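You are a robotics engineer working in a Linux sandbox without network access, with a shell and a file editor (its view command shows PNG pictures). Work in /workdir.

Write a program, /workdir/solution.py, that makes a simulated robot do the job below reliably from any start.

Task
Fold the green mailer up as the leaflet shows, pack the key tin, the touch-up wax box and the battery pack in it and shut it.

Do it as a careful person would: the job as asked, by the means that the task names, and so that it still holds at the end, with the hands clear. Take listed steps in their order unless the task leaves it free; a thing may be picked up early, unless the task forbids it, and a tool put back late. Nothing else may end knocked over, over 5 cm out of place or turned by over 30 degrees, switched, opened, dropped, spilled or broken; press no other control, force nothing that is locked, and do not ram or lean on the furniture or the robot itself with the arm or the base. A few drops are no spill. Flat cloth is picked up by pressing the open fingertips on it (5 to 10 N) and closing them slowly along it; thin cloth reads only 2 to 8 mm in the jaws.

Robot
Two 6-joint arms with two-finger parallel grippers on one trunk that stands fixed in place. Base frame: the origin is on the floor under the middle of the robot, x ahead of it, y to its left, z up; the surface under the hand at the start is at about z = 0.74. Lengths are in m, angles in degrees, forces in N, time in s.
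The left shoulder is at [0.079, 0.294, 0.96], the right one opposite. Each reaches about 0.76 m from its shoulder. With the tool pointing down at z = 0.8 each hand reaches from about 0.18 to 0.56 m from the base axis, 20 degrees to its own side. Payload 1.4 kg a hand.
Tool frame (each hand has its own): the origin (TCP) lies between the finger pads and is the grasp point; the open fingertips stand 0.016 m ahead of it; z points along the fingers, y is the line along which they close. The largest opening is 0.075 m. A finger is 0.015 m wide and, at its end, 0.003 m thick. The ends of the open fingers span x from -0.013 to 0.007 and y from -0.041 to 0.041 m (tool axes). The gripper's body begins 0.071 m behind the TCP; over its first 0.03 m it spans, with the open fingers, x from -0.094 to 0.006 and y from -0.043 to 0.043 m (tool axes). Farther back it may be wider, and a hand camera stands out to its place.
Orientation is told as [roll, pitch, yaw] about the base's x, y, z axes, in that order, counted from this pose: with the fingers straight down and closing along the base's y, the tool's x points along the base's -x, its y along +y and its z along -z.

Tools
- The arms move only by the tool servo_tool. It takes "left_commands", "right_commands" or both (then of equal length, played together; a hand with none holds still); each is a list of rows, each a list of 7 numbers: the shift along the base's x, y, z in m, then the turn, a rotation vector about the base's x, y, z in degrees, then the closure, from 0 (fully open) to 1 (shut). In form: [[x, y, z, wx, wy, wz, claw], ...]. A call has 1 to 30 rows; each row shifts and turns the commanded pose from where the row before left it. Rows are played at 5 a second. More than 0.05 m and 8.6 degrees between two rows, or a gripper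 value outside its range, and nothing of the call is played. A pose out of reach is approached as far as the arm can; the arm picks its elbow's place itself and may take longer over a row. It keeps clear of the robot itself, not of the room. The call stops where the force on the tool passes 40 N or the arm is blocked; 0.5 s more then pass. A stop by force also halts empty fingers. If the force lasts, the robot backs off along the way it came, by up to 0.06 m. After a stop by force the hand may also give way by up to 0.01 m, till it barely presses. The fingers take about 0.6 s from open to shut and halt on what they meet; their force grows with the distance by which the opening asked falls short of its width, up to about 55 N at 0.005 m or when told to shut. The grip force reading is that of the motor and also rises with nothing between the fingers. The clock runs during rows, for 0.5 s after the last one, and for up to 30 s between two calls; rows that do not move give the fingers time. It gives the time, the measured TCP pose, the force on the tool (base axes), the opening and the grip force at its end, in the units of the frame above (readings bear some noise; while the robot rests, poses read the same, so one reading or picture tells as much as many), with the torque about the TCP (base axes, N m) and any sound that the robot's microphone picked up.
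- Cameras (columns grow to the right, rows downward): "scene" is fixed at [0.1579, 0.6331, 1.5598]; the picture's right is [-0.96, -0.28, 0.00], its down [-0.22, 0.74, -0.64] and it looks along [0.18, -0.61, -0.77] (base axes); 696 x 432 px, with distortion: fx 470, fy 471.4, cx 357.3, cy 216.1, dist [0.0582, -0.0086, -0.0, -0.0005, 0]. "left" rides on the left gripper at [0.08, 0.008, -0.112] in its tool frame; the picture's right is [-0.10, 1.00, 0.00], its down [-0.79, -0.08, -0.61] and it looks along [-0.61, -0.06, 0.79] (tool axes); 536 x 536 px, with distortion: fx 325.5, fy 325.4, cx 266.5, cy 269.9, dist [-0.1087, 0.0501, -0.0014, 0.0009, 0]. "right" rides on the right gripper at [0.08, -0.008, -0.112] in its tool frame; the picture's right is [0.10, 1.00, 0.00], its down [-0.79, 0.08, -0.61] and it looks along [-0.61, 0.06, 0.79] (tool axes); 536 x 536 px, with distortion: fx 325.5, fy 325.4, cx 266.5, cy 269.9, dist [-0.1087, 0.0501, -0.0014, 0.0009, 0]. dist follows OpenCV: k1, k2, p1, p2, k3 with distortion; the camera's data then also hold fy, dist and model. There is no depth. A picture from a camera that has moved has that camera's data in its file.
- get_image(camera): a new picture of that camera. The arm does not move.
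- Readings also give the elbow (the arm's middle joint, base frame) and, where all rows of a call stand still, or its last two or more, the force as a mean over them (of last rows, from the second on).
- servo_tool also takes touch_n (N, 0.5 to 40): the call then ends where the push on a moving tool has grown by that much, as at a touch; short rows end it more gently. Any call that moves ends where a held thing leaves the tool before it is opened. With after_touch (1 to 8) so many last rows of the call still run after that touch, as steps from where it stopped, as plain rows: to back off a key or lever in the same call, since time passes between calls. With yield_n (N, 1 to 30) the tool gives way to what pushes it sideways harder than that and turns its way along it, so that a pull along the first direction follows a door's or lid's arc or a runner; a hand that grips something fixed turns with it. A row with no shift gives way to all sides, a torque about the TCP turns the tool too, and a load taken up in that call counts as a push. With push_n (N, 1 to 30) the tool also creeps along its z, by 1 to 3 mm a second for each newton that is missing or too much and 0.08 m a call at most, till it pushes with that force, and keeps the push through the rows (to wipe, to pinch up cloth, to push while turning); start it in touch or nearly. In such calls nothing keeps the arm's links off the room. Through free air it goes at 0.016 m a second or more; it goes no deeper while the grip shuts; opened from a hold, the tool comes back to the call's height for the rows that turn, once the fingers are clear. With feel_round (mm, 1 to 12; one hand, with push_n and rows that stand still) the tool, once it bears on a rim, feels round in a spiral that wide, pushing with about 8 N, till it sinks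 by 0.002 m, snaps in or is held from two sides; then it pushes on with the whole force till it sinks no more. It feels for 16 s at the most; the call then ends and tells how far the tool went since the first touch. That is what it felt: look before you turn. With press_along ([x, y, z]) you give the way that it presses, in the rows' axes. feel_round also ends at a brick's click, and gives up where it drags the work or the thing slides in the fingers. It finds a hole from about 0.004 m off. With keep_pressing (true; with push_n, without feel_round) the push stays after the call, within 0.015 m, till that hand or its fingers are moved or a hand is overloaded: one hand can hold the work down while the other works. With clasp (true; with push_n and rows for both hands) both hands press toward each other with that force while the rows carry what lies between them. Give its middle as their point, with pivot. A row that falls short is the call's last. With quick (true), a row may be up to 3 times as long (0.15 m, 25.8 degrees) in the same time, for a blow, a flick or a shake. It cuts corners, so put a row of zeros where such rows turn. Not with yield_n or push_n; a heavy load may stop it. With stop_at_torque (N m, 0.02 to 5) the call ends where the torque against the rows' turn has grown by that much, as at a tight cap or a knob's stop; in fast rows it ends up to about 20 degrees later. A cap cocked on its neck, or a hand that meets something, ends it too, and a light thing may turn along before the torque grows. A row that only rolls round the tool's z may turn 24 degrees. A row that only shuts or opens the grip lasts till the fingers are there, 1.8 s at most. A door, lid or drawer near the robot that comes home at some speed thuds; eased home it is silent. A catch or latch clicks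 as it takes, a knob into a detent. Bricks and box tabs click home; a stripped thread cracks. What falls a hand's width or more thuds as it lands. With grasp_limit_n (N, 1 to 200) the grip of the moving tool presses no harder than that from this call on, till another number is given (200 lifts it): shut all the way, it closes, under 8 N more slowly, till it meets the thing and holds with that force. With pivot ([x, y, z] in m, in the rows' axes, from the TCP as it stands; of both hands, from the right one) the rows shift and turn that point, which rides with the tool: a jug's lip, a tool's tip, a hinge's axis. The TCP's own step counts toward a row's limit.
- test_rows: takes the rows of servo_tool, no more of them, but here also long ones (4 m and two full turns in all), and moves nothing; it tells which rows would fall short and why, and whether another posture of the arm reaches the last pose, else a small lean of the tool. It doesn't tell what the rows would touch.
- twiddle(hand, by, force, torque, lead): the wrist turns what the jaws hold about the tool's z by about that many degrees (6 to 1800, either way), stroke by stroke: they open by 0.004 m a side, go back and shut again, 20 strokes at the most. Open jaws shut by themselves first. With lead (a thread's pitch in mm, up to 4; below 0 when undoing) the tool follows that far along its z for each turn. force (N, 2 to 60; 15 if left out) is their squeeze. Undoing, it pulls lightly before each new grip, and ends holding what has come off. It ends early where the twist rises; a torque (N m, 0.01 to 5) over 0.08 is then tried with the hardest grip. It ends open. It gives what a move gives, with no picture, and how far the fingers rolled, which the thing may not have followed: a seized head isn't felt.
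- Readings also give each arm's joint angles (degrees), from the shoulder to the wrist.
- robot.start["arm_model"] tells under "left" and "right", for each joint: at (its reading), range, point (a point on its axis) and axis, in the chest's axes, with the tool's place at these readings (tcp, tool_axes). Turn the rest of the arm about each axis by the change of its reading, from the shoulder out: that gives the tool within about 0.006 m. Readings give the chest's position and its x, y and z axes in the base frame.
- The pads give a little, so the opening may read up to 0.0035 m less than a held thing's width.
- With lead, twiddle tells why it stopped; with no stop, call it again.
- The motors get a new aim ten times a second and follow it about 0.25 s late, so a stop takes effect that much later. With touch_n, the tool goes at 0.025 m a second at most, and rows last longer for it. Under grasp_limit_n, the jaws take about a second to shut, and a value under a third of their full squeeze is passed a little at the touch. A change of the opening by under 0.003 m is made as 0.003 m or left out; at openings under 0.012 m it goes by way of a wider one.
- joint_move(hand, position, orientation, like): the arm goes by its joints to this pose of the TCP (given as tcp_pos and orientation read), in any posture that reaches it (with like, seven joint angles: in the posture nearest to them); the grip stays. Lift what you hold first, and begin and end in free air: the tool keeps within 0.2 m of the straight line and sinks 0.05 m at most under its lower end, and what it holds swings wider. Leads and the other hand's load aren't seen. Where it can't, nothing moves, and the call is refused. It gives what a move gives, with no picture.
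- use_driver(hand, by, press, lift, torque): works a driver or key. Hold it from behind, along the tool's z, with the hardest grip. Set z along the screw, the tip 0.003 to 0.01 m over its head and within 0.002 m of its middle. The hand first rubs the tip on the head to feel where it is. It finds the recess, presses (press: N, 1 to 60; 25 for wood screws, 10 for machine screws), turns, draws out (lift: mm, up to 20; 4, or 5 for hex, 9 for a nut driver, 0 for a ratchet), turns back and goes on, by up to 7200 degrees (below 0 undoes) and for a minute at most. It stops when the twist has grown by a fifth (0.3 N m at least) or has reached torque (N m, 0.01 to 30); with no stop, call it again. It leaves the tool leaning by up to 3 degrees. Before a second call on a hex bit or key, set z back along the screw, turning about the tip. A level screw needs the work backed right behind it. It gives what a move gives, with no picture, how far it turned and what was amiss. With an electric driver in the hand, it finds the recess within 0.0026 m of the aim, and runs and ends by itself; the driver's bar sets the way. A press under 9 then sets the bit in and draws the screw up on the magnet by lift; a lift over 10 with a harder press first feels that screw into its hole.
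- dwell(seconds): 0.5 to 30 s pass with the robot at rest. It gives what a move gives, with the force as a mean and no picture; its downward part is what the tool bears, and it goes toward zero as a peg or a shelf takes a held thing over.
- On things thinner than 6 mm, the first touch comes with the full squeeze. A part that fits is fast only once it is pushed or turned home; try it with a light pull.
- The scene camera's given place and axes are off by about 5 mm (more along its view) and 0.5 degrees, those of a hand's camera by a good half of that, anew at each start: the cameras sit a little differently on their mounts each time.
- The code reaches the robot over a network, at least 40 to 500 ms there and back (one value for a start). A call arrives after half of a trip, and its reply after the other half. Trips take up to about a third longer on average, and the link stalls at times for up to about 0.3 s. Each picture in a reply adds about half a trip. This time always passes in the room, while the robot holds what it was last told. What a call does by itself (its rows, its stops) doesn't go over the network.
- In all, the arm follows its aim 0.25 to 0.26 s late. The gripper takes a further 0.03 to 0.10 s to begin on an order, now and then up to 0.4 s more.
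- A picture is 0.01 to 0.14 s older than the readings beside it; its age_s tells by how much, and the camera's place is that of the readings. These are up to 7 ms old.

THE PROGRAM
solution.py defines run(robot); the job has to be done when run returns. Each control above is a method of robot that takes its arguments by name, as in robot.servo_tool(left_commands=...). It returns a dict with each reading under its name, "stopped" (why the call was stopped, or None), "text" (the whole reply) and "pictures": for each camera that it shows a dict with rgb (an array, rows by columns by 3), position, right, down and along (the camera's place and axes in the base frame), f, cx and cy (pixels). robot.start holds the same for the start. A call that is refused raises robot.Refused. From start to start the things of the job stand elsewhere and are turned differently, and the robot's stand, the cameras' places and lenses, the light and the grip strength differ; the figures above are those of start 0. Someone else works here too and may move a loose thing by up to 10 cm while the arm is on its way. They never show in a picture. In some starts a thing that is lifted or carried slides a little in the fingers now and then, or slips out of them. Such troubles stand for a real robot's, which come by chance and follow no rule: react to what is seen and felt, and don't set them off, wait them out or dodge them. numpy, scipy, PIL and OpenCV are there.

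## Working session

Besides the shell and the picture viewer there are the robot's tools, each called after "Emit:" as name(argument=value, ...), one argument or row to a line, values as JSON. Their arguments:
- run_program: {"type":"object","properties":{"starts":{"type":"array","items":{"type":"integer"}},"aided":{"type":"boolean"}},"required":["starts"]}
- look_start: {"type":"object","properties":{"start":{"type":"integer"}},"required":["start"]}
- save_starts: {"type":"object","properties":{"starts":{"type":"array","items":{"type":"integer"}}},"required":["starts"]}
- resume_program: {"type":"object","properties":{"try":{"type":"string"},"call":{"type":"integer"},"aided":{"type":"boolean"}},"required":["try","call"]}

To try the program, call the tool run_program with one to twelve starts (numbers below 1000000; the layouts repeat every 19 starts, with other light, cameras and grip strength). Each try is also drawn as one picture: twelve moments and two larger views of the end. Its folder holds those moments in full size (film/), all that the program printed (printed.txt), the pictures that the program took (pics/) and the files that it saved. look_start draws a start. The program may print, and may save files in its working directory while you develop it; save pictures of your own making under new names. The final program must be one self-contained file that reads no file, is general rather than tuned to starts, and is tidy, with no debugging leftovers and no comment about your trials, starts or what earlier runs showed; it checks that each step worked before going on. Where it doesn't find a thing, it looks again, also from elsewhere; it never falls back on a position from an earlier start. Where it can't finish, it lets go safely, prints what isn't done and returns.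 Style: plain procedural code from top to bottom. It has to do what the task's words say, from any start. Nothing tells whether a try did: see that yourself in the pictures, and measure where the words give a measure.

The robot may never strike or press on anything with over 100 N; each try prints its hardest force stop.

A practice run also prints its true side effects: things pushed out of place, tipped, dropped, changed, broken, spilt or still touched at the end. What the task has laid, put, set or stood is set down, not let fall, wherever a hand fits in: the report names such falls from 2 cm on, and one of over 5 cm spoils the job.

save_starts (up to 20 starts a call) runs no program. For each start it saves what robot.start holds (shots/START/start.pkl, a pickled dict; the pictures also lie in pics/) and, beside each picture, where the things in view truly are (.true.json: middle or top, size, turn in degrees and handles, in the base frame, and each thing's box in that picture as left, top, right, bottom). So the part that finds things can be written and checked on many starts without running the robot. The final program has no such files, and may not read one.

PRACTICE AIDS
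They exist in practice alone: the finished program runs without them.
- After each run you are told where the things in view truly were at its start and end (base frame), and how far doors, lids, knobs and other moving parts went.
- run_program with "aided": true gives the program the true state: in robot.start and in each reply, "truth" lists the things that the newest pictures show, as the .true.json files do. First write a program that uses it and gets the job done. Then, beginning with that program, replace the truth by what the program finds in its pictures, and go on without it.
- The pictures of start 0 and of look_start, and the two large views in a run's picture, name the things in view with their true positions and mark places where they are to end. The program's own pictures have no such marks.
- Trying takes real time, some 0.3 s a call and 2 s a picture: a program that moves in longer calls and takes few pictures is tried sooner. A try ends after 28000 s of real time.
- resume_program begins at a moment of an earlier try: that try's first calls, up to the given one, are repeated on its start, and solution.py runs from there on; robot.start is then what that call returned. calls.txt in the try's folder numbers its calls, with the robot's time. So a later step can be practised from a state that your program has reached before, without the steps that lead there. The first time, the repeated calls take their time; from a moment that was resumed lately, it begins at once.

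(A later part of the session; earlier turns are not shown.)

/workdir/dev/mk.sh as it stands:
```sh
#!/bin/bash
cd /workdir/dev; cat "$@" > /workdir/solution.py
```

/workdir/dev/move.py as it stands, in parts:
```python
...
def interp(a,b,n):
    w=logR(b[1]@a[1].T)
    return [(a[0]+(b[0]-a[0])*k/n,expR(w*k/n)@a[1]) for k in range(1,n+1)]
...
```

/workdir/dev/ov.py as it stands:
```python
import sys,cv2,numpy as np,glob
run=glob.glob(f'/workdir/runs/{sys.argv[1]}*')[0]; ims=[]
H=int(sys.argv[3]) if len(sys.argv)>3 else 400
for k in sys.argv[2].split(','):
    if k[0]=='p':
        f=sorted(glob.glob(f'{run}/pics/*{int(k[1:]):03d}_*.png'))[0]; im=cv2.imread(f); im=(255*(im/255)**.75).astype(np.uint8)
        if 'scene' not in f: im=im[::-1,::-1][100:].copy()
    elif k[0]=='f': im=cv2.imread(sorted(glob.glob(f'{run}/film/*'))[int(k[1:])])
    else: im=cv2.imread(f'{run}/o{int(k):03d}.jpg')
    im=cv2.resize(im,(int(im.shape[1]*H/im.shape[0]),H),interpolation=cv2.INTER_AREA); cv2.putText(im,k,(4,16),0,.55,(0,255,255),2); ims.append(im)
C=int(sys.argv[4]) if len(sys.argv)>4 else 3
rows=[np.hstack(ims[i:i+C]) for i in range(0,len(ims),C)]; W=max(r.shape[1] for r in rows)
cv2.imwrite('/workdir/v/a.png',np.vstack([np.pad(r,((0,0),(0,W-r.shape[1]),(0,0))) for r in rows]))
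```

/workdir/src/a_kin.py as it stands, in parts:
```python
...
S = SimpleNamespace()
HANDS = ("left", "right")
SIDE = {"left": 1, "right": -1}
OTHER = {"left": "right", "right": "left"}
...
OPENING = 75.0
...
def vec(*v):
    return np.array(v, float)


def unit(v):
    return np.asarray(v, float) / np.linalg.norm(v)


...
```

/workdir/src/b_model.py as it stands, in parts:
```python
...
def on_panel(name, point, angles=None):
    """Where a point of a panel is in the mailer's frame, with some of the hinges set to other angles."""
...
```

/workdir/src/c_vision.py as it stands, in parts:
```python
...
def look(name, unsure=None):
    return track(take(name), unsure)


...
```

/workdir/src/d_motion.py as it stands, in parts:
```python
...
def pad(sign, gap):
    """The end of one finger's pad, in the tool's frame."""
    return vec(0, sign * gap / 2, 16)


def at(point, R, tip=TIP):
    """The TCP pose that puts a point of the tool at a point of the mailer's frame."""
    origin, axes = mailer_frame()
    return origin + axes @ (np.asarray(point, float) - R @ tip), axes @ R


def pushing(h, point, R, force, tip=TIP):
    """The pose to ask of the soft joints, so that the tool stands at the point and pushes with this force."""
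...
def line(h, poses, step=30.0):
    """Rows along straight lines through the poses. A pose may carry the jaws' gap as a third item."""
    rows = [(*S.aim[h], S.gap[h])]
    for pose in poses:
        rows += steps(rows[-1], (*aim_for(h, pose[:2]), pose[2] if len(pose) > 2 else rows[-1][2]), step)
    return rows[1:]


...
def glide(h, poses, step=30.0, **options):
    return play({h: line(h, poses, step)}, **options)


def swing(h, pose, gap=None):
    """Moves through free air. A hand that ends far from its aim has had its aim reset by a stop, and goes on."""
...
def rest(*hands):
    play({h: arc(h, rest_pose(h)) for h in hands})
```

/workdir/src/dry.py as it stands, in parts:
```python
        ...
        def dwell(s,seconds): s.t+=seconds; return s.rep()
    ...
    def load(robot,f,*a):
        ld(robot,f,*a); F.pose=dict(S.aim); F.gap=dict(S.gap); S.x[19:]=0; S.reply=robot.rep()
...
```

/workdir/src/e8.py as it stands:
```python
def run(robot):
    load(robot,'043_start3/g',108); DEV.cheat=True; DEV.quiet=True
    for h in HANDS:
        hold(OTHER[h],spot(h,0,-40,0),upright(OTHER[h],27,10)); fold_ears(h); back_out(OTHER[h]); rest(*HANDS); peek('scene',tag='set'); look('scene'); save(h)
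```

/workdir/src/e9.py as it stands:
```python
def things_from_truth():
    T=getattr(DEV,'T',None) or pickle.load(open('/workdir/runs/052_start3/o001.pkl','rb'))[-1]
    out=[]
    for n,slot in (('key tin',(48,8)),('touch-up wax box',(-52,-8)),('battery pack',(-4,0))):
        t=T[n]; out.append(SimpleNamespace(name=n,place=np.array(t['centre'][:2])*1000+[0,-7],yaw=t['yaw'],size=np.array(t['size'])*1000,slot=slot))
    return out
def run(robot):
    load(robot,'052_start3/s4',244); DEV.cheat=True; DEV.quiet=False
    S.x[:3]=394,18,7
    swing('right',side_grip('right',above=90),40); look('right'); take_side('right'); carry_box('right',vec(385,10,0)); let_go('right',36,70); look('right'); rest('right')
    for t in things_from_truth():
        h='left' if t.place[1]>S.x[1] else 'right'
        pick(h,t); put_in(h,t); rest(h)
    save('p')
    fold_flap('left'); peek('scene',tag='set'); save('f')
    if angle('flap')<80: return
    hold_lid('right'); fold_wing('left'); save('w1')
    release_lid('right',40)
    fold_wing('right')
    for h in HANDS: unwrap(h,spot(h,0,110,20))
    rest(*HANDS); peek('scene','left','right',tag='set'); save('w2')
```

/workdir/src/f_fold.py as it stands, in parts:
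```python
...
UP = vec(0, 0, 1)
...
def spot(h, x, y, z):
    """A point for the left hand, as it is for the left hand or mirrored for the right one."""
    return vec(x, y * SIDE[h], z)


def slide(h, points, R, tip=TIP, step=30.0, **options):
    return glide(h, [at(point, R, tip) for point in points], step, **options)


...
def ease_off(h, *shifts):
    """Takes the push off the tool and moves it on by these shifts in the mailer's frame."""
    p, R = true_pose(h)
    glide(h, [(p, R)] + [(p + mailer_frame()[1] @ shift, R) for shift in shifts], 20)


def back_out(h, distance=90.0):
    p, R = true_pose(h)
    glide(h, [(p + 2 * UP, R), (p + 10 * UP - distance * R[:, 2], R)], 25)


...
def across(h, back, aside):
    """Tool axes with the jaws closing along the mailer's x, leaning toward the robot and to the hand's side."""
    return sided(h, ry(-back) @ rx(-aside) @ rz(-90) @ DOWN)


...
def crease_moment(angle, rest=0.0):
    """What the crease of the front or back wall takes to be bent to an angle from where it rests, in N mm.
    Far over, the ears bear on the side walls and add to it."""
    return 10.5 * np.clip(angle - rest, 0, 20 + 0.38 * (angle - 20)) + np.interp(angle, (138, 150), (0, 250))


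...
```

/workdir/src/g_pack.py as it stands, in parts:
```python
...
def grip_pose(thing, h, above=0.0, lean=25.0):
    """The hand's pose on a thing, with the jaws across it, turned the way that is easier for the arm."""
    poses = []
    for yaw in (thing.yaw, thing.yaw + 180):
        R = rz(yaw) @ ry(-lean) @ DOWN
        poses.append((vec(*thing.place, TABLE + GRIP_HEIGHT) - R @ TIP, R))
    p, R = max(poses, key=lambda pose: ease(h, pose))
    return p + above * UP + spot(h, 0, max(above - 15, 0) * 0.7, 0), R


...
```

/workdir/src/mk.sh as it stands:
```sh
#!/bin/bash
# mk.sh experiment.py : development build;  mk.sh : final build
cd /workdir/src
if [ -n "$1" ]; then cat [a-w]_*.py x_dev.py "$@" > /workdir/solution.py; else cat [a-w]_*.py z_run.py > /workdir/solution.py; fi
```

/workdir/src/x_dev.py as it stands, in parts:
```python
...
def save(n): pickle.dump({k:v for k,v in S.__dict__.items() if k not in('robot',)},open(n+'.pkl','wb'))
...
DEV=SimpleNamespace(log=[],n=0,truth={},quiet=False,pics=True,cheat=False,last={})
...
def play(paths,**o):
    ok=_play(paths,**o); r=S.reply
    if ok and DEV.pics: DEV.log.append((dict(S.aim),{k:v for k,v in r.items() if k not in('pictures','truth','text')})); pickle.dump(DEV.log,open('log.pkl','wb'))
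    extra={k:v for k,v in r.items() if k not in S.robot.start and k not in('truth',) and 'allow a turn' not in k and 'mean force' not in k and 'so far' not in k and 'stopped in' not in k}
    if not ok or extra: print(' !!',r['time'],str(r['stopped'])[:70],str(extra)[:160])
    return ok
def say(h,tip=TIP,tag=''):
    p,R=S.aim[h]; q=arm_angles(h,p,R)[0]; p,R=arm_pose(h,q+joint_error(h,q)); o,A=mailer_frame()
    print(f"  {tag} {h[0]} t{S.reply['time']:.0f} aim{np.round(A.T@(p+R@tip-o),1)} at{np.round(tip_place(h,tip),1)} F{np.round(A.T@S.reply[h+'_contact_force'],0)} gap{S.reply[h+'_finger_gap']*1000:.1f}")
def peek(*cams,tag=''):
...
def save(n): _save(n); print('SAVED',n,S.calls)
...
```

```bash
cd /workdir/src; cat >> h_close.py <<'E'


def lid_push(h, slope, gap, more=0.0, radius=80.0):
    """The hand's pose with the far finger on the back of the lid and the near one in front of the flap."""
    angles = {"lid": slope}
    point, behind = (on_panel("lid", spot(h, 122 + radius, 15, -d), angles) for d in (3.5, 9))
    R = across(h, np.interp(slope, (0, 30, 68, 90), (0, 4, 36, 25)), 40)
    return (*pushing(h, point, R, unit(point - behind) * (0.9 * crease_moment(slope) / radius + more), pad(SIDE[h], gap)), gap)


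def shut_lid(h):
    """Lowers the lid, draws the flap in behind the front wall on the way, and presses the lid home."""
    o = OTHER[h]
    R = across(o, 28, 45)
    swing(o, at(spot(o, -90, 70, 100), R), 0)
    look(o)
    slide(o, [spot(o, -78, 25, 45), spot(o, -65, 25, 42)], R, step=15)
    p, R, gap = lid_push(h, -5, OPENING)
    swing(h, (p - 70 * R[:, 2], R), gap)
    look(h)
    glide(h, [lid_push(h, -5, OPENING)] + [lid_push(h, a, OPENING) for a in range(0, 55, 6)], 14)
    say(h, pad(SIDE[h], 75)); peek(h, o)
    back_out(o, 70)
    glide(h, [lid_push(h, 54, gap) for gap in (67, 59, 51, 44)], 6)
    say(h, pad(SIDE[h], 44)); peek(h, o)
    glide(h, [lid_push(h, a, 44) for a in (58, 62, 66, 69)], 6)
    say(h, pad(SIDE[h], 44)); peek(h, o)
    glide(h, [lid_push(h, 70, 54), lid_push(h, 72, 66)] + [lid_push(h, a, 70) for a in (76, 80, 84, 88, 90)], 8)
    say(h, pad(SIDE[h], 70)); peek(h, o)
    for more in (6, 12):
        glide(h, [lid_push(h, 90, 70, more)], 5)
        say(h, pad(SIDE[h], 70)); peek(h, o)
    ease_off(h, 10 * UP, 70 * UP)
    peek(h, o)
E
cat > e10.py <<'E'
def run(robot):
    load(robot,'054_start3/w2',338); DEV.cheat=True; DEV.quiet=False
    S.x[:3]=406,-6,-5
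    shut_lid('left'); S.robot.dwell(seconds=10); peek('left','right'); rest(*HANDS); save('z')
E
./mk.sh e10.py; python3 dry.py 3 -f
```

```text
3 dry ok 36 14
   >shut_lid[slide(o, [spot(o, -78, 25, 45), sp] r.f+/front:2 r.f-/front:0
   >shut_lid[glide(h, [lid_push(h, -5, OPENING)] l.f+/lid:-0 l.f+/flap:1 l.f-~r.body:30 l.f-~r.f+:26
   shut_lid>back_out[glide(h, [(p + 2 * UP, R), (p + 10] l.f-~r.f+:25 r.f+/front:2 r.f-/front:0 r.f-/flap:1
   >shut_lid[glide(h, [lid_push(h, 54, gap) for] l.f+/lid:0 l.f-/flap:-1
   >shut_lid[glide(h, [lid_push(h, a, 44) for a] l.f+/lid:-1 l.f-/flap:-1
   >shut_lid[glide(h, [lid_push(h, 70, 54), lid] l.f+/lid:-1 l.f-/front:-1 l.f-/flap:-1
   >shut_lid[glide(h, [lid_push(h, 90, 70, more] l.f+/lid:-1
   shut_lid>ease_off[glide(h, [(p, R)] + [(p + mailer_f] l.f+/lid:-1
   >rest[play({h: arc(h, rest_pose(h)) for ] l.f+/Lwin:2
```

```bash
cd /workdir/src; sed -i 's/\[lid_push(h, 70, 54), lid_push(h, 72, 66)\]/[lid_push(h, 68, 54), lid_push(h, 68, 64), lid_push(h, 71, 70)]/; s/(58, 62, 66, 69)/(58, 62, 65, 68)/' h_close.py; ./mk.sh e10.py; python3 dry.py 3 -f | grep "front\|dry"
```

```text
3 dry ok 36 14
   >shut_lid[slide(o, [spot(o, -78, 25, 45), sp] r.f+/front:2 r.f-/front:0
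   shut_lid>back_out[glide(h, [(p + 2 * UP, R), (p + 10] l.f-~r.f+:25 r.f+/front:2 r.f-/front:0 r.f-/flap:1
   >shut_lid[glide(h, [lid_push(h, 68, 54), lid] l.f+/lid:-1 l.f-/front:-1 l.f-/flap:-1
```

Emit:
resume_program(
  try="054_start3",
  call=338,
  aided=true,
)

```text
start 3: the program ran to its end; ended at 610 s after 32 calls; force stops 0; side effects: none; picture: runs/055_start3/film.png
truly, at the start (base frame, m): green mailer middle [0.325, -0.006, 0.741], turned -79.0 degrees; key tin middle [0.537, 0.262, 0.748], turned -125.0 degrees; green mailer inside top [0.329, -0.005, 0.743], turned -79.0 degrees; touch-up wax box middle [0.478, -0.2, 0.748], turned 99.0 degrees; battery pack middle [0.559, -0.153, 0.749], turned -157.0 degrees; green mailer left back ear middle [0.39, 0.13, 0.741], turned to 0.0 degrees (shut 90.0, open 0.0); green mailer left wall top middle [0.294, 0.156, 0.741], turned to 0.0 degrees (shut 90.0, open 0.0); green mailer left inner wall middle [0.287, 0.19, 0.741], turned to 0.0 degrees (shut 90.0, open 0.0); green mailer left outer wall middle [0.3, 0.122, 0.741], turned to -0.0 degrees (shut 90.0, open 0.0); green mailer left lid wing middle [0.481, 0.136, 0.741], turned to 0.0 degrees (shut 90.0, open 0.0); green mailer left front ear middle [0.215, 0.096, 0.741], turned to -0.0 degrees (shut 90.0, open 0.0); green mailer back wall middle [0.414, 0.011, 0.741], turned to -0.0 degrees (shut 90.0, open 0.0); green mailer lid middle [0.501, 0.028, 0.741], turned to -0.0 degrees (shut 90.0, open 0.0); green mailer front wall middle [0.236, -0.023, 0.741], turned to 0.0 degrees (shut 90.0, open 0.0); green mailer tuck flap middle [0.585, 0.044, 0.741], turned to -0.0 degrees (shut 90.0, open 0.0); green mailer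 right back ear middle [0.435, -0.108, 0.741], turned to 0.0 degrees (shut 90.0, open 0.0)
truly, at the end (base frame, m): green mailer middle [0.384, 0.011, 0.741], turned -93.0 degrees; key tin middle [0.376, 0.062, 0.764], turned 180.0 degrees; green mailer inside top [0.388, 0.011, 0.743], turned -93.0 degrees; touch-up wax box middle [0.378, -0.045, 0.751], turned -4.0 degrees; battery pack middle [0.375, 0.006, 0.752], turned 178.0 degrees; green mailer right lid wing middle [0.392, -0.073, 0.846], turned to 99.5 degrees (shut 90.0, open 0.0); green mailer right wall top middle [0.379, -0.084, 0.805], turned to 85.4 degrees (shut 90.0, open 0.0); green mailer left wall top middle [0.389, 0.106, 0.805], turned to 83.3 degrees (shut 90.0, open 0.0); green mailer left lid wing middle [0.4, 0.092, 0.846], turned to 103.0 degrees (shut 90.0, open 0.0); green mailer right outer wall middle [0.379, -0.088, 0.773], turned to 89.6 degrees (shut 90.0, open 0.0); green mailer right front ear middle [0.346, -0.083, 0.772], turned to 89.5 degrees (shut 90.0, open 0.0); green mailer left outer wall middle [0.389, 0.109, 0.773], turned to 89.6 degrees (shut 90.0, open 0.0); green mailer right inner wall middle [0.379, -0.081, 0.774], turned to 93.9 degrees (shut 90.0, open 0.0); green mailer left inner wall middle [0.388, 0.102, 0.774], turned to 96.0 degrees (shut 90.0, open 0.0); green mailer tuck flap middle [0.367, 0.012, 0.891], turned to 94.9 degrees (shut 90.0, open 0.0); green mailer lid middle [0.416, 0.009, 0.856], turned to 27.2 degrees (shut 90.0, open 0.0)
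truly, parts that move: green mailer left back ear turns from 90 (shut) to 0 (open) degrees: 0 at the start, 0 to 89.5 on the way, 89.5 at the end; green mailer left wall top turns from 90 (shut) to 0 (open) degrees: 0 at the start, 0 to 83.4 on the way, 83.3 at the end; green mailer left inner wall turns from 90 (shut) to 0 (open) degrees: 0 at the start, 0 to 96 on the way, 96 at the end; green mailer left outer wall turns from 90 (shut) to 0 (open) degrees: -0 at the start, -0 to 89.6 on the way, 89.6 at the end; green mailer left lid wing turns from 90 (shut) to 0 (open) degrees: 0 at the start, 0 to 172 on the way, 103 at the end; green mailer left front ear turns from 90 (shut) to 0 (open) degrees: -0 at the start, -0 to -0 on the way, -0 at the end; green mailer back wall turns from 90 (shut) to 0 (open) degrees: -0 at the start, -0 to 91.2 on the way, 91.2 at the end; green mailer lid turns from 90 (shut) to 0 (open) degrees: -0 at the start, -0.5 to 59.9 on the way, 27.2 at the end
 #1 r t565 102/239 d[ 2.1 -1.5 -1.7] box[404.  -6.  -5.] T[406 2 -5] 
 #2 l t570 139/245 d[-3.7 -0.7 -1. ] box[404.  -6.  -5.] T[406 2 -5] Rout=86/90
   l t574 aim[-18.   20.3  99.6] at[ -5.2  13.1 111.3] F[5. 0. 3.] gap72.8
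  TRUE  front=90 Linn=96 Lwin=103 Lout=90 Ltop=83 lid=48 Rfe=90 Rinn=93 Rwin=100 Rout=90 Rtop=86 flap=94 x=395 y=5
   l t578 aim[-18.1  20.  100.8] at[ -4.3  12.7 117.2] F[-4.  2.  6.] gap56.4
  TRUE  back=91 lid=34 flap=115 x=391 y=2 yaw=2
   l t581 aim[-28.   21.5  80. ] at[-12.8  10.  105.2] F[-3.  2. 11.] gap56.4
  TRUE  Lbe=90 lid=49 x=393
   l t584 aim[-33.8  24.5  52. ] at[-3.2  9.5 89.8] F[-5.  4. 13.] gap70.4
  TRUE  lid=57 flap=109 y=-1
   l t588 aim[-48.4  35.5  36.2] at[-4.   9.4 80.1] F[-2.  3. 23.] gap69.8
  TRUE  lid=60 flap=112 x=396 y=-4
   l t591 aim[-63.9  47.   21.9] at[-5.2 10.1 77.7] F[ 4.  5. 29.] gap69.1
  TRUE  
  TRUE  lid=34 flap=94 x=377 y=4
  TRUE  
SAVED z 370
```

```bash
cd /workdir; ls runs/055_start3/pics | grep png | tr '\n' ' '
```

```text
399_right.png 401_right.png 404_left.png 406_left.png 407_right.png 410_left.png 411_right.png 413_left.png 414_right.png 417_left.png 418_right.png 421_left.png 422_right.png 424_left.png 425_right.png 427_left.png 428_right.png 430_left.png 431_right.png 
```

```bash
cd /workdir; python3 dev/ov.py 055 p406,p410,p413,p417,p421,p422 330 3
```

```text
(no output)
```

View /workdir/v/a.png

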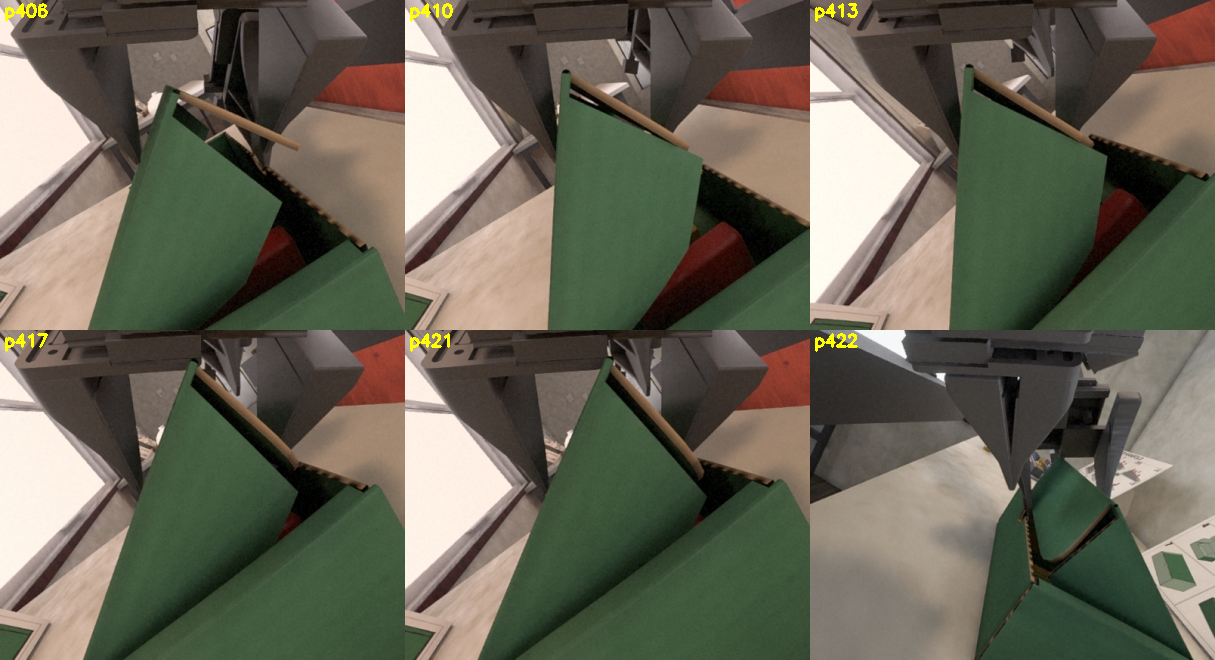

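```bash
cd /workdir/src; python3 - <<'E'
s=open('h_close.py').read()
s=s[:s.index("def lid_push")]
s+='''def lid_push(h, slope, force):
    """The hand's pose with its shut fingers on the back of the lid."""
    angles = {"lid": slope}
    point, behind = (on_panel("lid", spot(h, 210, 18, -d - np.interp(slope, (0, 25), (12, 5))), angles) for d in (0, 1))
    return pushing(h, point, across(h, np.interp(slope, (0, 50), (0, 10)), 42), unit(point - behind) * force)


def shut_lid(h):
    """Lowers the lid with one hand. The other first backs the box, then pushes the flap in behind the front wall."""
    o = OTHER[h]
    R = across(o, 24, 45)

    def lower(*slopes):
        glide(h, [lid_push(h, a, crease_moment(a) / 88) for a in slopes], 12)
        say(h); peek(h, o)

    swing(o, at(spot(o, -90, 70, 100), R), 0)
    look(o)
    glide(o, [at(spot(o, -78, 22, 45), R), pushing(o, spot(o, -64, 22, 42), R, vec(2, 0, 0))], 15)
    p, axes = lid_push(h, -6, 0)
    swing(h, (p - 70 * axes[:, 2], axes), 0)
    look(h)
    glide(h, [(p, axes)], 20)
    lower(*range(0, 49, 6))
    glide(o, [at(spot(o, x, 22, z), R) for x, z in ((-78, 48), (-80, 78))]
          + [pushing(o, spot(o, x, 22, 78), R, vec(force, 0, 0)) for x, force in ((-62, 0), (-52, 3))], 10)
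    say(o); peek(h, o)
    lower(53, 58, 63, 67, 71)
    ease_off(o, vec(-15, 0, 3), spot(o, -45, 60, 50))
    lower(76, 81, 86, 90)
    for force in (12, 20):
        glide(h, [lid_push(h, 91, force)], 5)
        say(h); peek(h, o)
    ease_off(h, 10 * UP, 70 * UP)
    peek(h, o)
'''
open('h_close.py','w').write(s)
E
./mk.sh e10.py; python3 dry.py 3 -c
```

```text
3 dry ok 37 15
   shut_lid>lower[glide(h, [lid_push(h, a, crease_mo] l.f-~r.body:22
   >shut_lid[glide(o, [at(spot(o, x, 22, z), R)] r.body/flap:7
   shut_lid>ease_off[glide(h, [(p, R)] + [(p + mailer_f] l.f-~r.body:22 l.body~r.body:24 l.body/flap:5
```

Emit:
resume_program(
  try="054_start3",
  call=338,
  aided=true,
)

```text
start 3: the program ran to its end; ended at 609 s after 32 calls; force stops 0; side effects: none; picture: runs/056_start3/film.png
truly, at the start (base frame, m): green mailer middle [0.325, -0.006, 0.741], turned -79.0 degrees; key tin middle [0.537, 0.262, 0.748], turned -125.0 degrees; green mailer inside top [0.329, -0.005, 0.743], turned -79.0 degrees; touch-up wax box middle [0.478, -0.2, 0.748], turned 99.0 degrees; battery pack middle [0.559, -0.153, 0.749], turned -157.0 degrees; green mailer left back ear middle [0.39, 0.13, 0.741], turned to 0.0 degrees (shut 90.0, open 0.0); green mailer left wall top middle [0.294, 0.156, 0.741], turned to 0.0 degrees (shut 90.0, open 0.0); green mailer left inner wall middle [0.287, 0.19, 0.741], turned to 0.0 degrees (shut 90.0, open 0.0); green mailer left outer wall middle [0.3, 0.122, 0.741], turned to -0.0 degrees (shut 90.0, open 0.0); green mailer left lid wing middle [0.481, 0.136, 0.741], turned to 0.0 degrees (shut 90.0, open 0.0); green mailer left front ear middle [0.215, 0.096, 0.741], turned to -0.0 degrees (shut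 90.0, open 0.0); green mailer back wall middle [0.414, 0.011, 0.741], turned to -0.0 degrees (shut 90.0, open 0.0); green mailer lid middle [0.501, 0.028, 0.741], turned to -0.0 degrees (shut 90.0, open 0.0); green mailer front wall middle [0.236, -0.023, 0.741], turned to 0.0 degrees (shut 90.0, open 0.0); green mailer tuck flap middle [0.585, 0.044, 0.741], turned to -0.0 degrees (shut 90.0, open 0.0); green mailer right back ear middle [0.435, -0.108, 0.741], turned to 0.0 degrees (shut 90.0, open 0.0)
truly, at the end (base frame, m): green mailer middle [0.364, 0.005, 0.741], turned -77.0 degrees; key tin middle [0.346, 0.052, 0.764], turned -165.0 degrees; green mailer inside top [0.368, 0.006, 0.743], turned -77.0 degrees; touch-up wax box middle [0.374, -0.05, 0.751], turned 13.0 degrees; battery pack middle [0.358, -0.002, 0.752], turned -166.0 degrees; green mailer left wall top middle [0.343, 0.098, 0.805], turned to 83.3 degrees (shut 90.0, open 0.0); green mailer right wall top middle [0.385, -0.088, 0.805], turned to 86.2 degrees (shut 90.0, open 0.0); green mailer right lid wing middle [0.38, -0.076, 0.821], turned to 99.6 degrees (shut 90.0, open 0.0); green mailer left lid wing middle [0.344, 0.084, 0.822], turned to 103.0 degrees (shut 90.0, open 0.0); green mailer left outer wall middle [0.343, 0.101, 0.773], turned to 89.6 degrees (shut 90.0, open 0.0); green mailer right outer wall middle [0.385, -0.091, 0.773], turned to 89.6 degrees (shut 90.0, open 0.0); green mailer left inner wall middle [0.344, 0.094, 0.774], turned to 96.0 degrees (shut 90.0, open 0.0); green mailer tuck flap middle [0.31, -0.007, 0.857], turned to 75.1 degrees (shut 90.0, open 0.0); green mailer lid middle [0.376, 0.008, 0.839], turned to 51.5 degrees (shut 90.0, open 0.0);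 green mailer front wall middle [0.307, -0.007, 0.773], turned to 91.1 degrees (shut 90.0, open 0.0); green mailer back wall middle [0.421, 0.018, 0.773], turned to 91.2 degrees (shut 90.0, open 0.0)
truly, parts that move: green mailer left back ear turns from 90 (shut) to 0 (open) degrees: 0 at the start, 0 to 0 on the way, 0 at the end; green mailer left wall top turns from 90 (shut) to 0 (open) degrees: 0 at the start, 0 to 83.3 on the way, 83.3 at the end; green mailer left inner wall turns from 90 (shut) to 0 (open) degrees: 0 at the start, 0 to 96 on the way, 96 at the end; green mailer left outer wall turns from 90 (shut) to 0 (open) degrees: -0 at the start, -0 to 89.6 on the way, 89.6 at the end; green mailer left lid wing turns from 90 (shut) to 0 (open) degrees: 0 at the start, 0 to 103.4 on the way, 103 at the end; green mailer left front ear turns from 90 (shut) to 0 (open) degrees: -0 at the start, -0 to -0 on the way, -0 at the end; green mailer back wall turns from 90 (shut) to 0 (open) degrees: -0 at the start, -0 to 91.2 on the way, 91.2 at the end; green mailer lid turns from 90 (shut) to 0 (open) degrees: -0 at the start, -0 to 85.4 on the way, 51.5 at the end
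 #1 r t565 97/230 d[ 2.5 -1.2 -1.5] box[404.  -7.  -5.] T[406 2 -5] 
 #2 l t570 71/154 d[-3.3  1.3 -1.4] box[404.  -7.  -5.] T[406 2 -5] Rout=87/90
   l t576 aim[-16.3  21.9 119. ] at[ -6.4  18.9 123.9] F[ 8. -1.  1.] gap0.0
  TRUE  back=91 front=90 Linn=96 Lwin=103 Ltop=83 lid=47 Rinn=93 Rwin=100 Rout=90 Rtop=86 flap=94 x=403 y=5 yaw=-3
   r t579 aim[-43.  -21.6  83.2] at[-52.8 -24.4  81.4] F[-4. -0.  0.] gap0.0
  TRUE  Lout=90 lid=44 flap=105 x=399 yaw=0
   l t582 aim[-34.9  24.4  87.9] at[ -3.3  12.9 109.9] F[4. 2. 9.] gap0.0
  TRUE  lid=47
   l t586 aim[-37.1  25.8  59.9] at[-23.3  17.9  72. ] F[ 0.  3. 10.] gap0.0
  TRUE  lid=81 flap=76 x=364 yaw=12
   l t588 aim[-45.8  34.9  48.7] at[-25.   18.9  68.2] F[-2.  3. 15.] gap0.0
  TRUE  lid=85 flap=68
   l t590 aim[-57.5  46.6  37.5] at[-27.6  21.7  63.1] F[-1.  3. 22.] gap0.0
  TRUE  flap=62
  TRUE  lid=52 flap=75
  TRUE  
SAVED z 370
```

```bash
cd /workdir; ls runs/056_start3/pics | grep png | tr '\n' ' '; python3 dev/ov.py 056 p406,p409,p412,p407,p410,p413 330 3
```

```text
400_right.png 402_right.png 405_left.png 408_left.png 409_right.png 411_left.png 412_right.png 414_left.png 415_right.png 418_left.png 419_right.png 421_left.png 422_right.png 424_left.png 425_right.png 428_left.png 429_right.png 431_left.png 432_right.png Traceback (most recent call last):
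  File "/workdir/dev/ov.py", line 6, in <module>
    f=sorted(glob.glob(f'{run}/pics/*{int(k[1:]):03d}_*.png'))[0]; im=cv2.imread(f); im=(255*(im/255)**.75).astype(np.uint8)
      ~~~~~~~~~~~~~~~~~~~~~~~~~~~~~~~~~~~~~~~~~~~~~~~~~~~~~~~~^^^
IndexError: list index out of range
```

View /workdir/v/a.png

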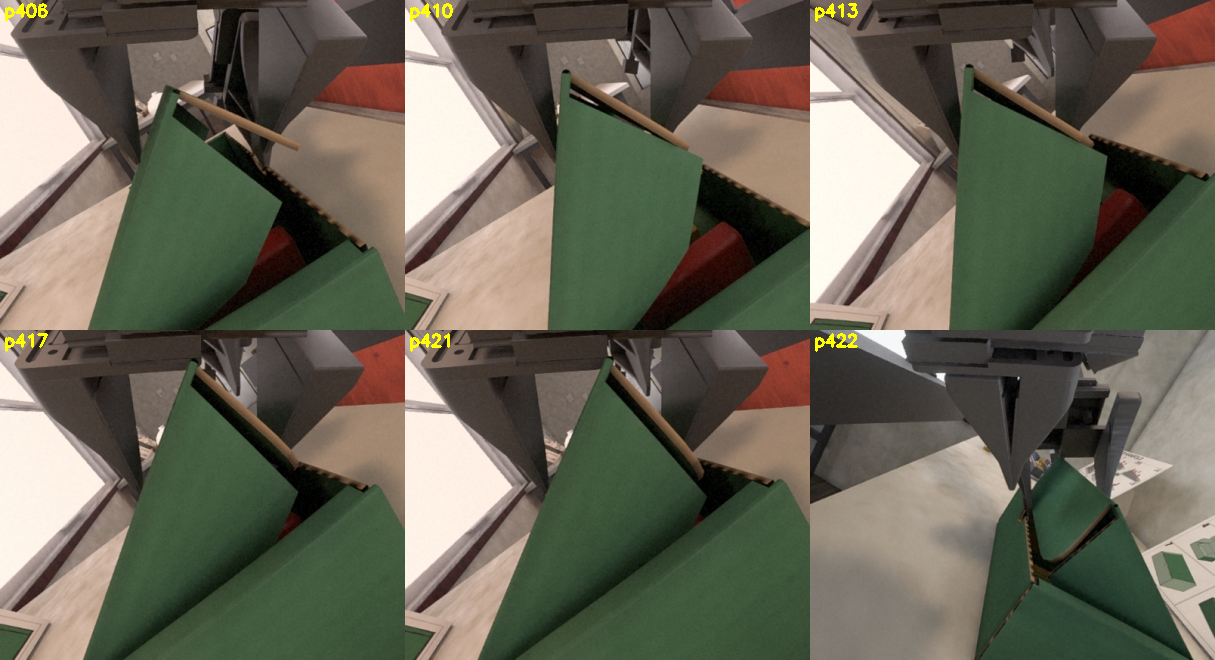

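```bash
cd /workdir; python3 dev/ov.py 056 p408,p411,p414,p409,p412,p415 300 3
```

```text
(no output)
```

View /workdir/v/a.png

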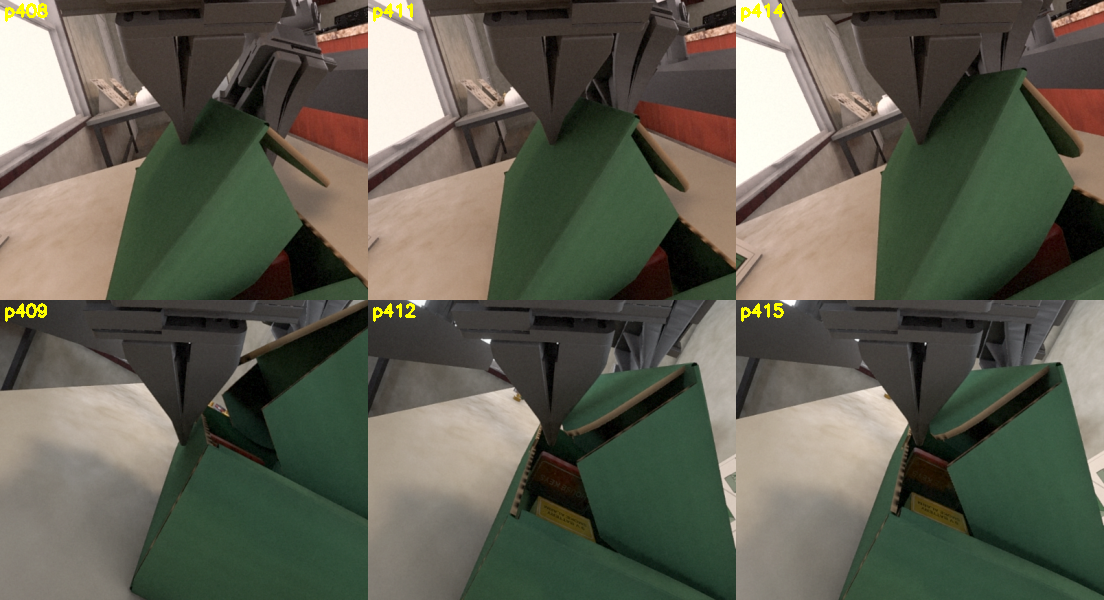

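```bash
cd /workdir/src; python3 - <<'E'
s=open('h_close.py').read()
a=s.index("    glide(o, [at(spot(o, x, 22, z), R) for x, z in ((-78, 48)"); b=s.index("    ease_off(o, vec(-15")
s=s[:a]+'''    glide(o, [at(spot(o, x, 22, z), R) for x, z in ((-85, 50), (-90, 100))]
          + [flap_push(o, 48, flap, force) for flap, force in ((75, 0), (92, 0), (100, 3), (106, 5))], 12)
    say(o); peek(h, o)
    for slopes in ((52, 56, 60), (63, 66, 69)):
        play({h: line(h, [lid_push(h, a, 7) for a in slopes]), o: line(o, [flap_push(o, a, 106, 5) for a in slopes])})
        say(h); say(o); peek(h, o)
'''+s[b:]
s=s.replace('''def shut_lid(h):''','''def flap_push(h, slope, flap, force):
    """The hand's pose with its shut fingers on the face of the flap."""
    angles = {"lid": slope, "flap": flap}
    point, behind = (on_panel("flap", spot(h, 262, 22, -d), angles) for d in (5, 6))
    return pushing(h, point, across(h, 28, 45), unit(point - behind) * force)


def shut_lid(h):''')
s=s.replace("R = across(o, 24, 45)","R = across(o, 28, 45)").replace("lower(76, 81, 86, 90)","lower(73, 77, 81, 86, 90)")
open('h_close.py','w').write(s)
E
./mk.sh e10.py; python3 dry.py 3 -c
```

```text
3 dry ok 39 16
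   >shut_lid[glide(o, [at(spot(o, x, 22, z), R)] l.body~r.body:24
   >shut_lid[play({h: line(h, [lid_push(h, a, 7] l.body~r.body:23
   shut_lid>ease_off[glide(h, [(p, R)] + [(p + mailer_f] l.body~r.body:24 l.body/flap:5
```

Emit:
resume_program(
  try="054_start3",
  call=338,
  aided=true,
)

```text
start 3: the program ran to its end; ended at 612 s after 35 calls; force stops 0; side effects: none; picture: runs/057_start3/film.png
truly, at the start (base frame, m): green mailer middle [0.325, -0.006, 0.741], turned -79.0 degrees; key tin middle [0.537, 0.262, 0.748], turned -125.0 degrees; green mailer inside top [0.329, -0.005, 0.743], turned -79.0 degrees; touch-up wax box middle [0.478, -0.2, 0.748], turned 99.0 degrees; battery pack middle [0.559, -0.153, 0.749], turned -157.0 degrees; green mailer left back ear middle [0.39, 0.13, 0.741], turned to 0.0 degrees (shut 90.0, open 0.0); green mailer left wall top middle [0.294, 0.156, 0.741], turned to 0.0 degrees (shut 90.0, open 0.0); green mailer left inner wall middle [0.287, 0.19, 0.741], turned to 0.0 degrees (shut 90.0, open 0.0); green mailer left outer wall middle [0.3, 0.122, 0.741], turned to -0.0 degrees (shut 90.0, open 0.0); green mailer left lid wing middle [0.481, 0.136, 0.741], turned to 0.0 degrees (shut 90.0, open 0.0); green mailer left front ear middle [0.215, 0.096, 0.741], turned to -0.0 degrees (shut 90.0, open 0.0); green mailer back wall middle [0.414, 0.011, 0.741], turned to -0.0 degrees (shut 90.0, open 0.0); green mailer lid middle [0.501, 0.028, 0.741], turned to -0.0 degrees (shut 90.0, open 0.0); green mailer front wall middle [0.236, -0.023, 0.741], turned to 0.0 degrees (shut 90.0, open 0.0); green mailer tuck flap middle [0.585, 0.044, 0.741], turned to -0.0 degrees (shut 90.0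, open 0.0); green mailer right back ear middle [0.435, -0.108, 0.741], turned to 0.0 degrees (shut 90.0, open 0.0)
truly, at the end (base frame, m): green mailer middle [0.392, 0.009, 0.741], turned -85.0 degrees; key tin middle [0.378, 0.058, 0.764], turned -172.0 degrees; green mailer inside top [0.396, 0.009, 0.743], turned -85.0 degrees; touch-up wax box middle [0.393, -0.047, 0.751], turned 5.0 degrees; battery pack middle [0.384, 0.002, 0.752], turned -174.0 degrees; green mailer left wall top middle [0.383, 0.103, 0.805], turned to 83.3 degrees (shut 90.0, open 0.0); green mailer left lid wing middle [0.386, 0.09, 0.831], turned to 103.1 degrees (shut 90.0, open 0.0); green mailer right lid wing middle [0.401, -0.074, 0.831], turned to 99.6 degrees (shut 90.0, open 0.0); green mailer right wall top middle [0.401, -0.086, 0.805], turned to 86.2 degrees (shut 90.0, open 0.0); green mailer left outer wall middle [0.383, 0.107, 0.773], turned to 89.6 degrees (shut 90.0, open 0.0); green mailer right outer wall middle [0.401, -0.089, 0.773], turned to 89.6 degrees (shut 90.0, open 0.0); green mailer left inner wall middle [0.384, 0.1, 0.774], turned to 96.0 degrees (shut 90.0, open 0.0); green mailer right inner wall middle [0.401, -0.082, 0.774], turned to 93.2 degrees (shut 90.0, open 0.0); green mailer tuck flap middle [0.353, 0.005, 0.867], turned to 94.7 degrees (shut 90.0, open 0.0); green mailer lid middle [0.41, 0.01, 0.846], turned to 42.2 degrees (shut 90.0, open 0.0); green mailer front wall middle [0.334, 0.003, 0.773], turned to 90.1 degrees (shut 90.0, open 0.0)
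truly, parts that move: green mailer left back ear turns from 90 (shut) to 0 (open) degrees: 0 at the start, 0 to 0 on the way, 0 at the end; green mailer left wall top turns from 90 (shut) to 0 (open) degrees: 0 at the start, 0 to 83.3 on the way, 83.3 at the end; green mailer left inner wall turns from 90 (shut) to 0 (open) degrees: 0 at the start, 0 to 96 on the way, 96 at the end; green mailer left outer wall turns from 90 (shut) to 0 (open) degrees: -0 at the start, -0 to 89.6 on the way, 89.6 at the end; green mailer left lid wing turns from 90 (shut) to 0 (open) degrees: 0 at the start, 0 to 103.4 on the way, 103.1 at the end; green mailer left front ear turns from 90 (shut) to 0 (open) degrees: -0 at the start, -0 to 89.5 on the way, 89.5 at the end; green mailer back wall turns from 90 (shut) to 0 (open) degrees: -0 at the start, -0 to 91.2 on the way, 91.2 at the end; green mailer lid turns from 90 (shut) to 0 (open) degrees: -0 at the start, -0 to 70.1 on the way, 42.2 at the end
 #1 r t565 98/239 d[ 1.8 -1.3 -1.5] box[404.  -6.  -5.] T[406 2 -5] 
 #2 l t570 67/157 d[-3.3  1.3 -0.8] box[404.  -7.  -5.] T[406 2 -5] Rout=87/90
   l t576 aim[-16.3  21.9 119. ] at[ -5.9  18.3 124.4] F[ 7. -2.  1.] gap0.0
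  TRUE  back=91 front=90 Linn=96 Lwin=103 Ltop=83 lid=47 Rinn=93 Rwin=100 Rout=90 Rtop=86 flap=94 x=405 y=3 yaw=-4 tilt=2
   r t580 aim[-33.4 -26.2 121.3] at[-40.9 -26.3 121.1] F[-3. -2. -0.] gap0.0
  TRUE  Lout=90 Rfe=90 flap=115 x=400 y=5 yaw=-1 tilt=0
   l t582 aim[-36.7  26.8  98. ] at[-25.7  20.8 105.2] F[5. 0. 4.] gap0.0
   r t582 aim[-40.  -24.3 102.7] at[-50.5 -27.5  98.2] F[-2. -2.  2.] gap0.0
  TRUE  Lfe=90 lid=63 y=8 yaw=3
   l t584 aim[-40.4  27.5  86.3] at[-30.7  21.7  94.6] F[ 1.  2. 10.] gap0.0
   r t584 aim[-42.  -22.7  87.4] at[-52.3 -26.4  83.3] F[-1. -1.  2.] gap0.0
  TRUE  lid=70
   l t589 aim[-37.1  25.7  59.9] at[-6.9  7.3 84.3] F[ 1.  2. 14.] gap0.0
  TRUE  
   l t591 aim[-45.8  34.9  48.7] at[-6.7  8.  81.7] F[ 1.  4. 19.] gap0.0
  TRUE  
   l t593 aim[-57.5  46.5  37.5] at[-8.2  9.6 77.6] F[ 3.  1. 20.] gap0.0
  TRUE  
  TRUE  lid=42 flap=95 x=392 yaw=5
  TRUE  
SAVED z 373
```

```bash
cd /workdir/src; python3 - <<'E'
s=open('g_pack.py').read()
s=s.replace(" + spot(h, 0, max(above - 15, 0) * 0.7, 0), R",", R")
open('g_pack.py','w').write(s)
s=open('h_close.py').read()
s=s.replace("(100, 3), (106, 5))","(98, 2), (102, 4))").replace("flap_push(o, a, 106, 5)","flap_push(o, a, 102, 4)")
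open('h_close.py','w').write(s)
s=open('e9.py').read()
s=s.replace("vec(385,10,0)","vec(372,-8,0)")
s+="    shut_lid('left'); S.robot.dwell(seconds=10); peek('left','right'); rest(*HANDS); save('z')\n"
s=s.replace("DEV.quiet=False","DEV.quiet=True")
open('e9.py','w').write(s)
E
./mk.sh e9.py; python3 dry.py 3 -c
```

```text
3 dry ok 172 85
   >carry_box[glide(h, poses, 12)] r.body/lid:-1 r.body/flap:5 r.body/Rwin:-1 r.wrist/flap:0
   >pick[glide(h, [(*grip_pose(thing, h, 30] l.cam/Lwin:4
   >pick[return glide(h, [grip_pose(thing, ] l.cam/Lwin:4
   fold_flap>hold_lid[glide(h, [lid_grip(h, 85), lid_gri] r.body/Rwin:7
   fold_flap>hold_lid[set_gap(h, 0, grasp_limit_n=200)] r.body/Rwin:7
   <lambda>>release_lid[glide(h, [(p, R), (p, R, gap), (p ] r.body/Rwin:7
   fold_flap>wrap[glide(h, [(*at(on_panel("lid", hin] l.body/flap:2
   fold_flap>wrap[set_gap(h, 0, grasp_limit_n=200)] l.body/flap:2
   >hold_lid[glide(h, [lid_grip(h, 85), lid_gri] r.body/Rwin:7
   >hold_lid[set_gap(h, 0, grasp_limit_n=200)] r.body/Rwin:7
   >release_lid[glide(h, [(p, R), (p, R, gap), (p ] r.body/Rwin:7
   >shut_lid[glide(o, [at(spot(o, x, 22, z), R)] l.body~r.body:25
   >shut_lid[play({h: line(h, [lid_push(h, a, 7] l.body~r.body:23
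   shut_lid>ease_off[glide(h, [(p, R)] + [(p + mailer_f] l.body~r.body:24
```

Emit:
resume_program(
  try="052_start3",
  call=244,
  aided=true,
)

```text
start 3: the program ran to its end; ended at 613 s after 130 calls; force stops 0; side effects: none; picture: runs/058_start3/film.png
truly, at the start (base frame, m): green mailer middle [0.325, -0.006, 0.741], turned -79.0 degrees; key tin middle [0.537, 0.262, 0.748], turned -125.0 degrees; green mailer inside top [0.329, -0.005, 0.743], turned -79.0 degrees; touch-up wax box middle [0.478, -0.2, 0.748], turned 99.0 degrees; battery pack middle [0.559, -0.153, 0.749], turned -157.0 degrees; green mailer left back ear middle [0.39, 0.13, 0.741], turned to 0.0 degrees (shut 90.0, open 0.0); green mailer left wall top middle [0.294, 0.156, 0.741], turned to 0.0 degrees (shut 90.0, open 0.0); green mailer left inner wall middle [0.287, 0.19, 0.741], turned to 0.0 degrees (shut 90.0, open 0.0); green mailer left outer wall middle [0.3, 0.122, 0.741], turned to -0.0 degrees (shut 90.0, open 0.0); green mailer left lid wing middle [0.481, 0.136, 0.741], turned to 0.0 degrees (shut 90.0, open 0.0); green mailer left front ear middle [0.215, 0.096, 0.741], turned to -0.0 degrees (shut 90.0, open 0.0); green mailer back wall middle [0.414, 0.011, 0.741], turned to -0.0 degrees (shut 90.0, open 0.0); green mailer lid middle [0.501, 0.028, 0.741], turned to -0.0 degrees (shut 90.0, open 0.0); green mailer front wall middle [0.236, -0.023, 0.741], turned to 0.0 degrees (shut 90.0, open 0.0); green mailer tuck flap middle [0.585, 0.044, 0.741], turned to -0.0 degrees (shut 90.0, open 0.0); green mailer right back ear middle [0.435, -0.108, 0.741], turned to 0.0 degrees (shut 90.0, open 0.0)
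truly, at the end (base frame, m): green mailer right wall top middle [0.397, -0.093, 0.805], turned to 86.4 degrees (shut 90.0, open 0.0); green mailer left wall top middle [0.373, 0.096, 0.805], turned to 83.3 degrees (shut 90.0, open 0.0); green mailer right outer wall middle [0.397, -0.096, 0.773], turned to 89.6 degrees (shut 90.0, open 0.0); green mailer right inner wall middle [0.396, -0.089, 0.774], turned to 92.9 degrees (shut 90.0, open 0.0); green mailer right lid wing middle [0.395, -0.081, 0.78], turned to 99.5 degrees (shut 90.0, open 0.0); green mailer left outer wall middle [0.372, 0.1, 0.773], turned to 89.6 degrees (shut 90.0, open 0.0); green mailer left front ear middle [0.34, 0.092, 0.772], turned to 89.5 degrees (shut 90.0, open 0.0); green mailer left inner wall middle [0.373, 0.093, 0.774], turned to 96.0 degrees (shut 90.0, open 0.0); green mailer left lid wing middle [0.375, 0.083, 0.78], turned to 103.0 degrees (shut 90.0, open 0.0); green mailer front wall middle [0.326, -0.006, 0.773], turned to 89.4 degrees (shut 90.0, open 0.0); green mailer lid middle [0.385, 0.002, 0.803], turned to 90.5 degrees (shut 90.0, open 0.0); green mailer tuck flap middle [0.333, -0.005, 0.773], turned to 97.2 degrees (shut 90.0, open 0.0); green mailer back wall middle [0.443, 0.009, 0.773], turned to 91.2 degrees (shut 90.0, open 0.0)
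truly, parts that move: green mailer left back ear turns from 90 (shut) to 0 (open) degrees: 0 at the start, 0 to 89.5 on the way, 89.5 at the end; green mailer left wall top turns from 90 (shut) to 0 (open) degrees: 0 at the start, 0 to 83.3 on the way, 83.3 at the end; green mailer left inner wall turns from 90 (shut) to 0 (open) degrees: 0 at the start, 0 to 96 on the way, 96 at the end; green mailer left outer wall turns from 90 (shut) to 0 (open) degrees: -0 at the start, -0 to 89.6 on the way, 89.6 at the end; green mailer left lid wing turns from 90 (shut) to 0 (open) degrees: 0 at the start, 0 to 172 on the way, 103 at the end; green mailer left front ear turns from 90 (shut) to 0 (open) degrees: -0 at the start, -0 to 89.5 on the way, 89.5 at the end; green mailer back wall turns from 90 (shut) to 0 (open) degrees: -0 at the start, -0 to 91.2 on the way, 91.2 at the end; green mailer lid turns from 90 (shut) to 0 (open) degrees: -0 at the start, -0.3 to 91.4 on the way, 90.5 at the end
. -0.  0.] gap31.3
   r t457 aim[  3.  -52.    9.5] at[  1.5 -52.7  14. ] F[0. 0. 2.] gap31.3
   r t470 aim[ 183.7 -153.7    6.5] at[ 181.7 -152.6   10.9] F[-0. -1.  1.] gap29.5
   r t480 aim[ 3.  -4.   7.3] at[ 1.7 -3.5 13.3] F[-1. -1.  5.] gap29.5
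SAVED p 288
   r t494 aim[ 60.3 -68.  118.4] at[ 58.8 -69.8 120.7] F[-3. -1.  2.] gap2.2
  TRUE  back=90 front=89 Lwin=2 Ltop=83 Rbe=90 Rinn=93 Rout=90 Rtop=87 x=375
   l t502 aim[ 15.4  29.9 161.6] at[  9.3  25.3 167.9] F[-1.  1.  6.] gap57.7
  TRUE  Linn=96 Rfe=90 flap=106 x=372
   l t504 aim[ 51.9  33.1 134.8] at[ 38.5  28.7 136.7] F[-6. -0.  4.] gap38.1
  TRUE  flap=157 x=375 y=2
   l t516 aim[ 58.8  20.  148.4] at[ 57.9  21.4 146.9] F[-2.  1. -1.] gap6.8
  TRUE  lid=3 Rwin=2 flap=172 x=380 y=-7 yaw=3
  TRUE set Lout=90 flap=103
SAVED f 307
   r t525 aim[ 58.2 -68.  118.4] at[ 56.6 -67.8 119.4] F[ 0. -1.  2.] gap2.2
  TRUE  lid=-0 y=-5 yaw=1
   l t532 aim[ 20.   83.5 115.2] at[ 19.   86.4 112. ] F[ 3.  3. -1.] gap57.7
  TRUE  Lfe=90 Lwin=91
   l t534 aim[ 45.9  57.8 118.2] at[ 38.5  61.1 115.8] F[-7.  2.  1.] gap34.1
  TRUE  Lwin=144 Rwin=0 x=385 yaw=-1
   l t538 aim[ 57.5  61.2 108.4] at[ 55.2  61.6 107.9] F[-1.  3.  2.] gap5.3
  TRUE  Lwin=172 Rwin=3 x=382 y=-7 yaw=2
SAVED w1 322
   r t547 aim[ 19.3 -82.1 115.6] at[ 19.8 -85.5 110.5] F[ 4. -4. -2.] gap58.3
  TRUE  Rwin=88 y=-12 yaw=5
   r t549 aim[ 42.5 -57.5 117.1] at[ 36.2 -58.3 115. ] F[ 1. -3. -0.] gap33.5
  TRUE  Lbe=90 Rwin=139 x=390 yaw=7
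   r t552 aim[ 57.  -61.3 108.5] at[ 55.9 -60.1 110. ] F[-4. -1.  1.] gap5.0
  TRUE  Rwin=172 x=388 y=-9 yaw=5
  TRUE set Lwin=103 Rwin=100 x=390 y=-2 yaw=1
SAVED w2 339
   l t578 aim[-16.4  22.2 118.7] at[ -4.7  17.5 126. ] F[ 6. -1.  2.] gap0.0
  TRUE  back=91 lid=40 x=388 y=1 yaw=4
   r t582 aim[-37.5 -25.6 121.3] at[-45.5 -22.5 118.8] F[-4.  1.  3.] gap0.0
  TRUE  flap=115 x=384 yaw=6
   l t584 aim[-36.7  27.6  97.5] at[-21.3  19.3 108. ] F[ 5. -1.  3.] gap0.0
   r t584 aim[-44.6 -24.1 101.6] at[-54.6 -24.6  95.9] F[-1. -1.  3.] gap0.0
  TRUE  lid=56
   l t586 aim[-40.4  28.3  85.8] at[-28.1  20.4  95.7] F[2. 1. 4.] gap0.0
   r t586 aim[-46.9 -22.9  85.6] at[-57.9 -24.8  78.4] F[-1. -1.  2.] gap0.0
  TRUE  lid=67
   l t591 aim[-37.2  26.3  59.5] at[-34.4  21.2  66.1] F[-0.  1.  5.] gap0.0
  TRUE  lid=91 flap=97
   l t593 aim[-45.9  36.   48. ] at[-34.8  22.   63.8] F[-4.  3. 18.] gap0.0
  TRUE  
   l t595 aim[-57.7  48.5  36.5] at[-37.3  23.5  60.5] F[-2.  5. 23.] gap0.0
  TRUE  
  TRUE  
  TRUE  
SAVED z 374
```

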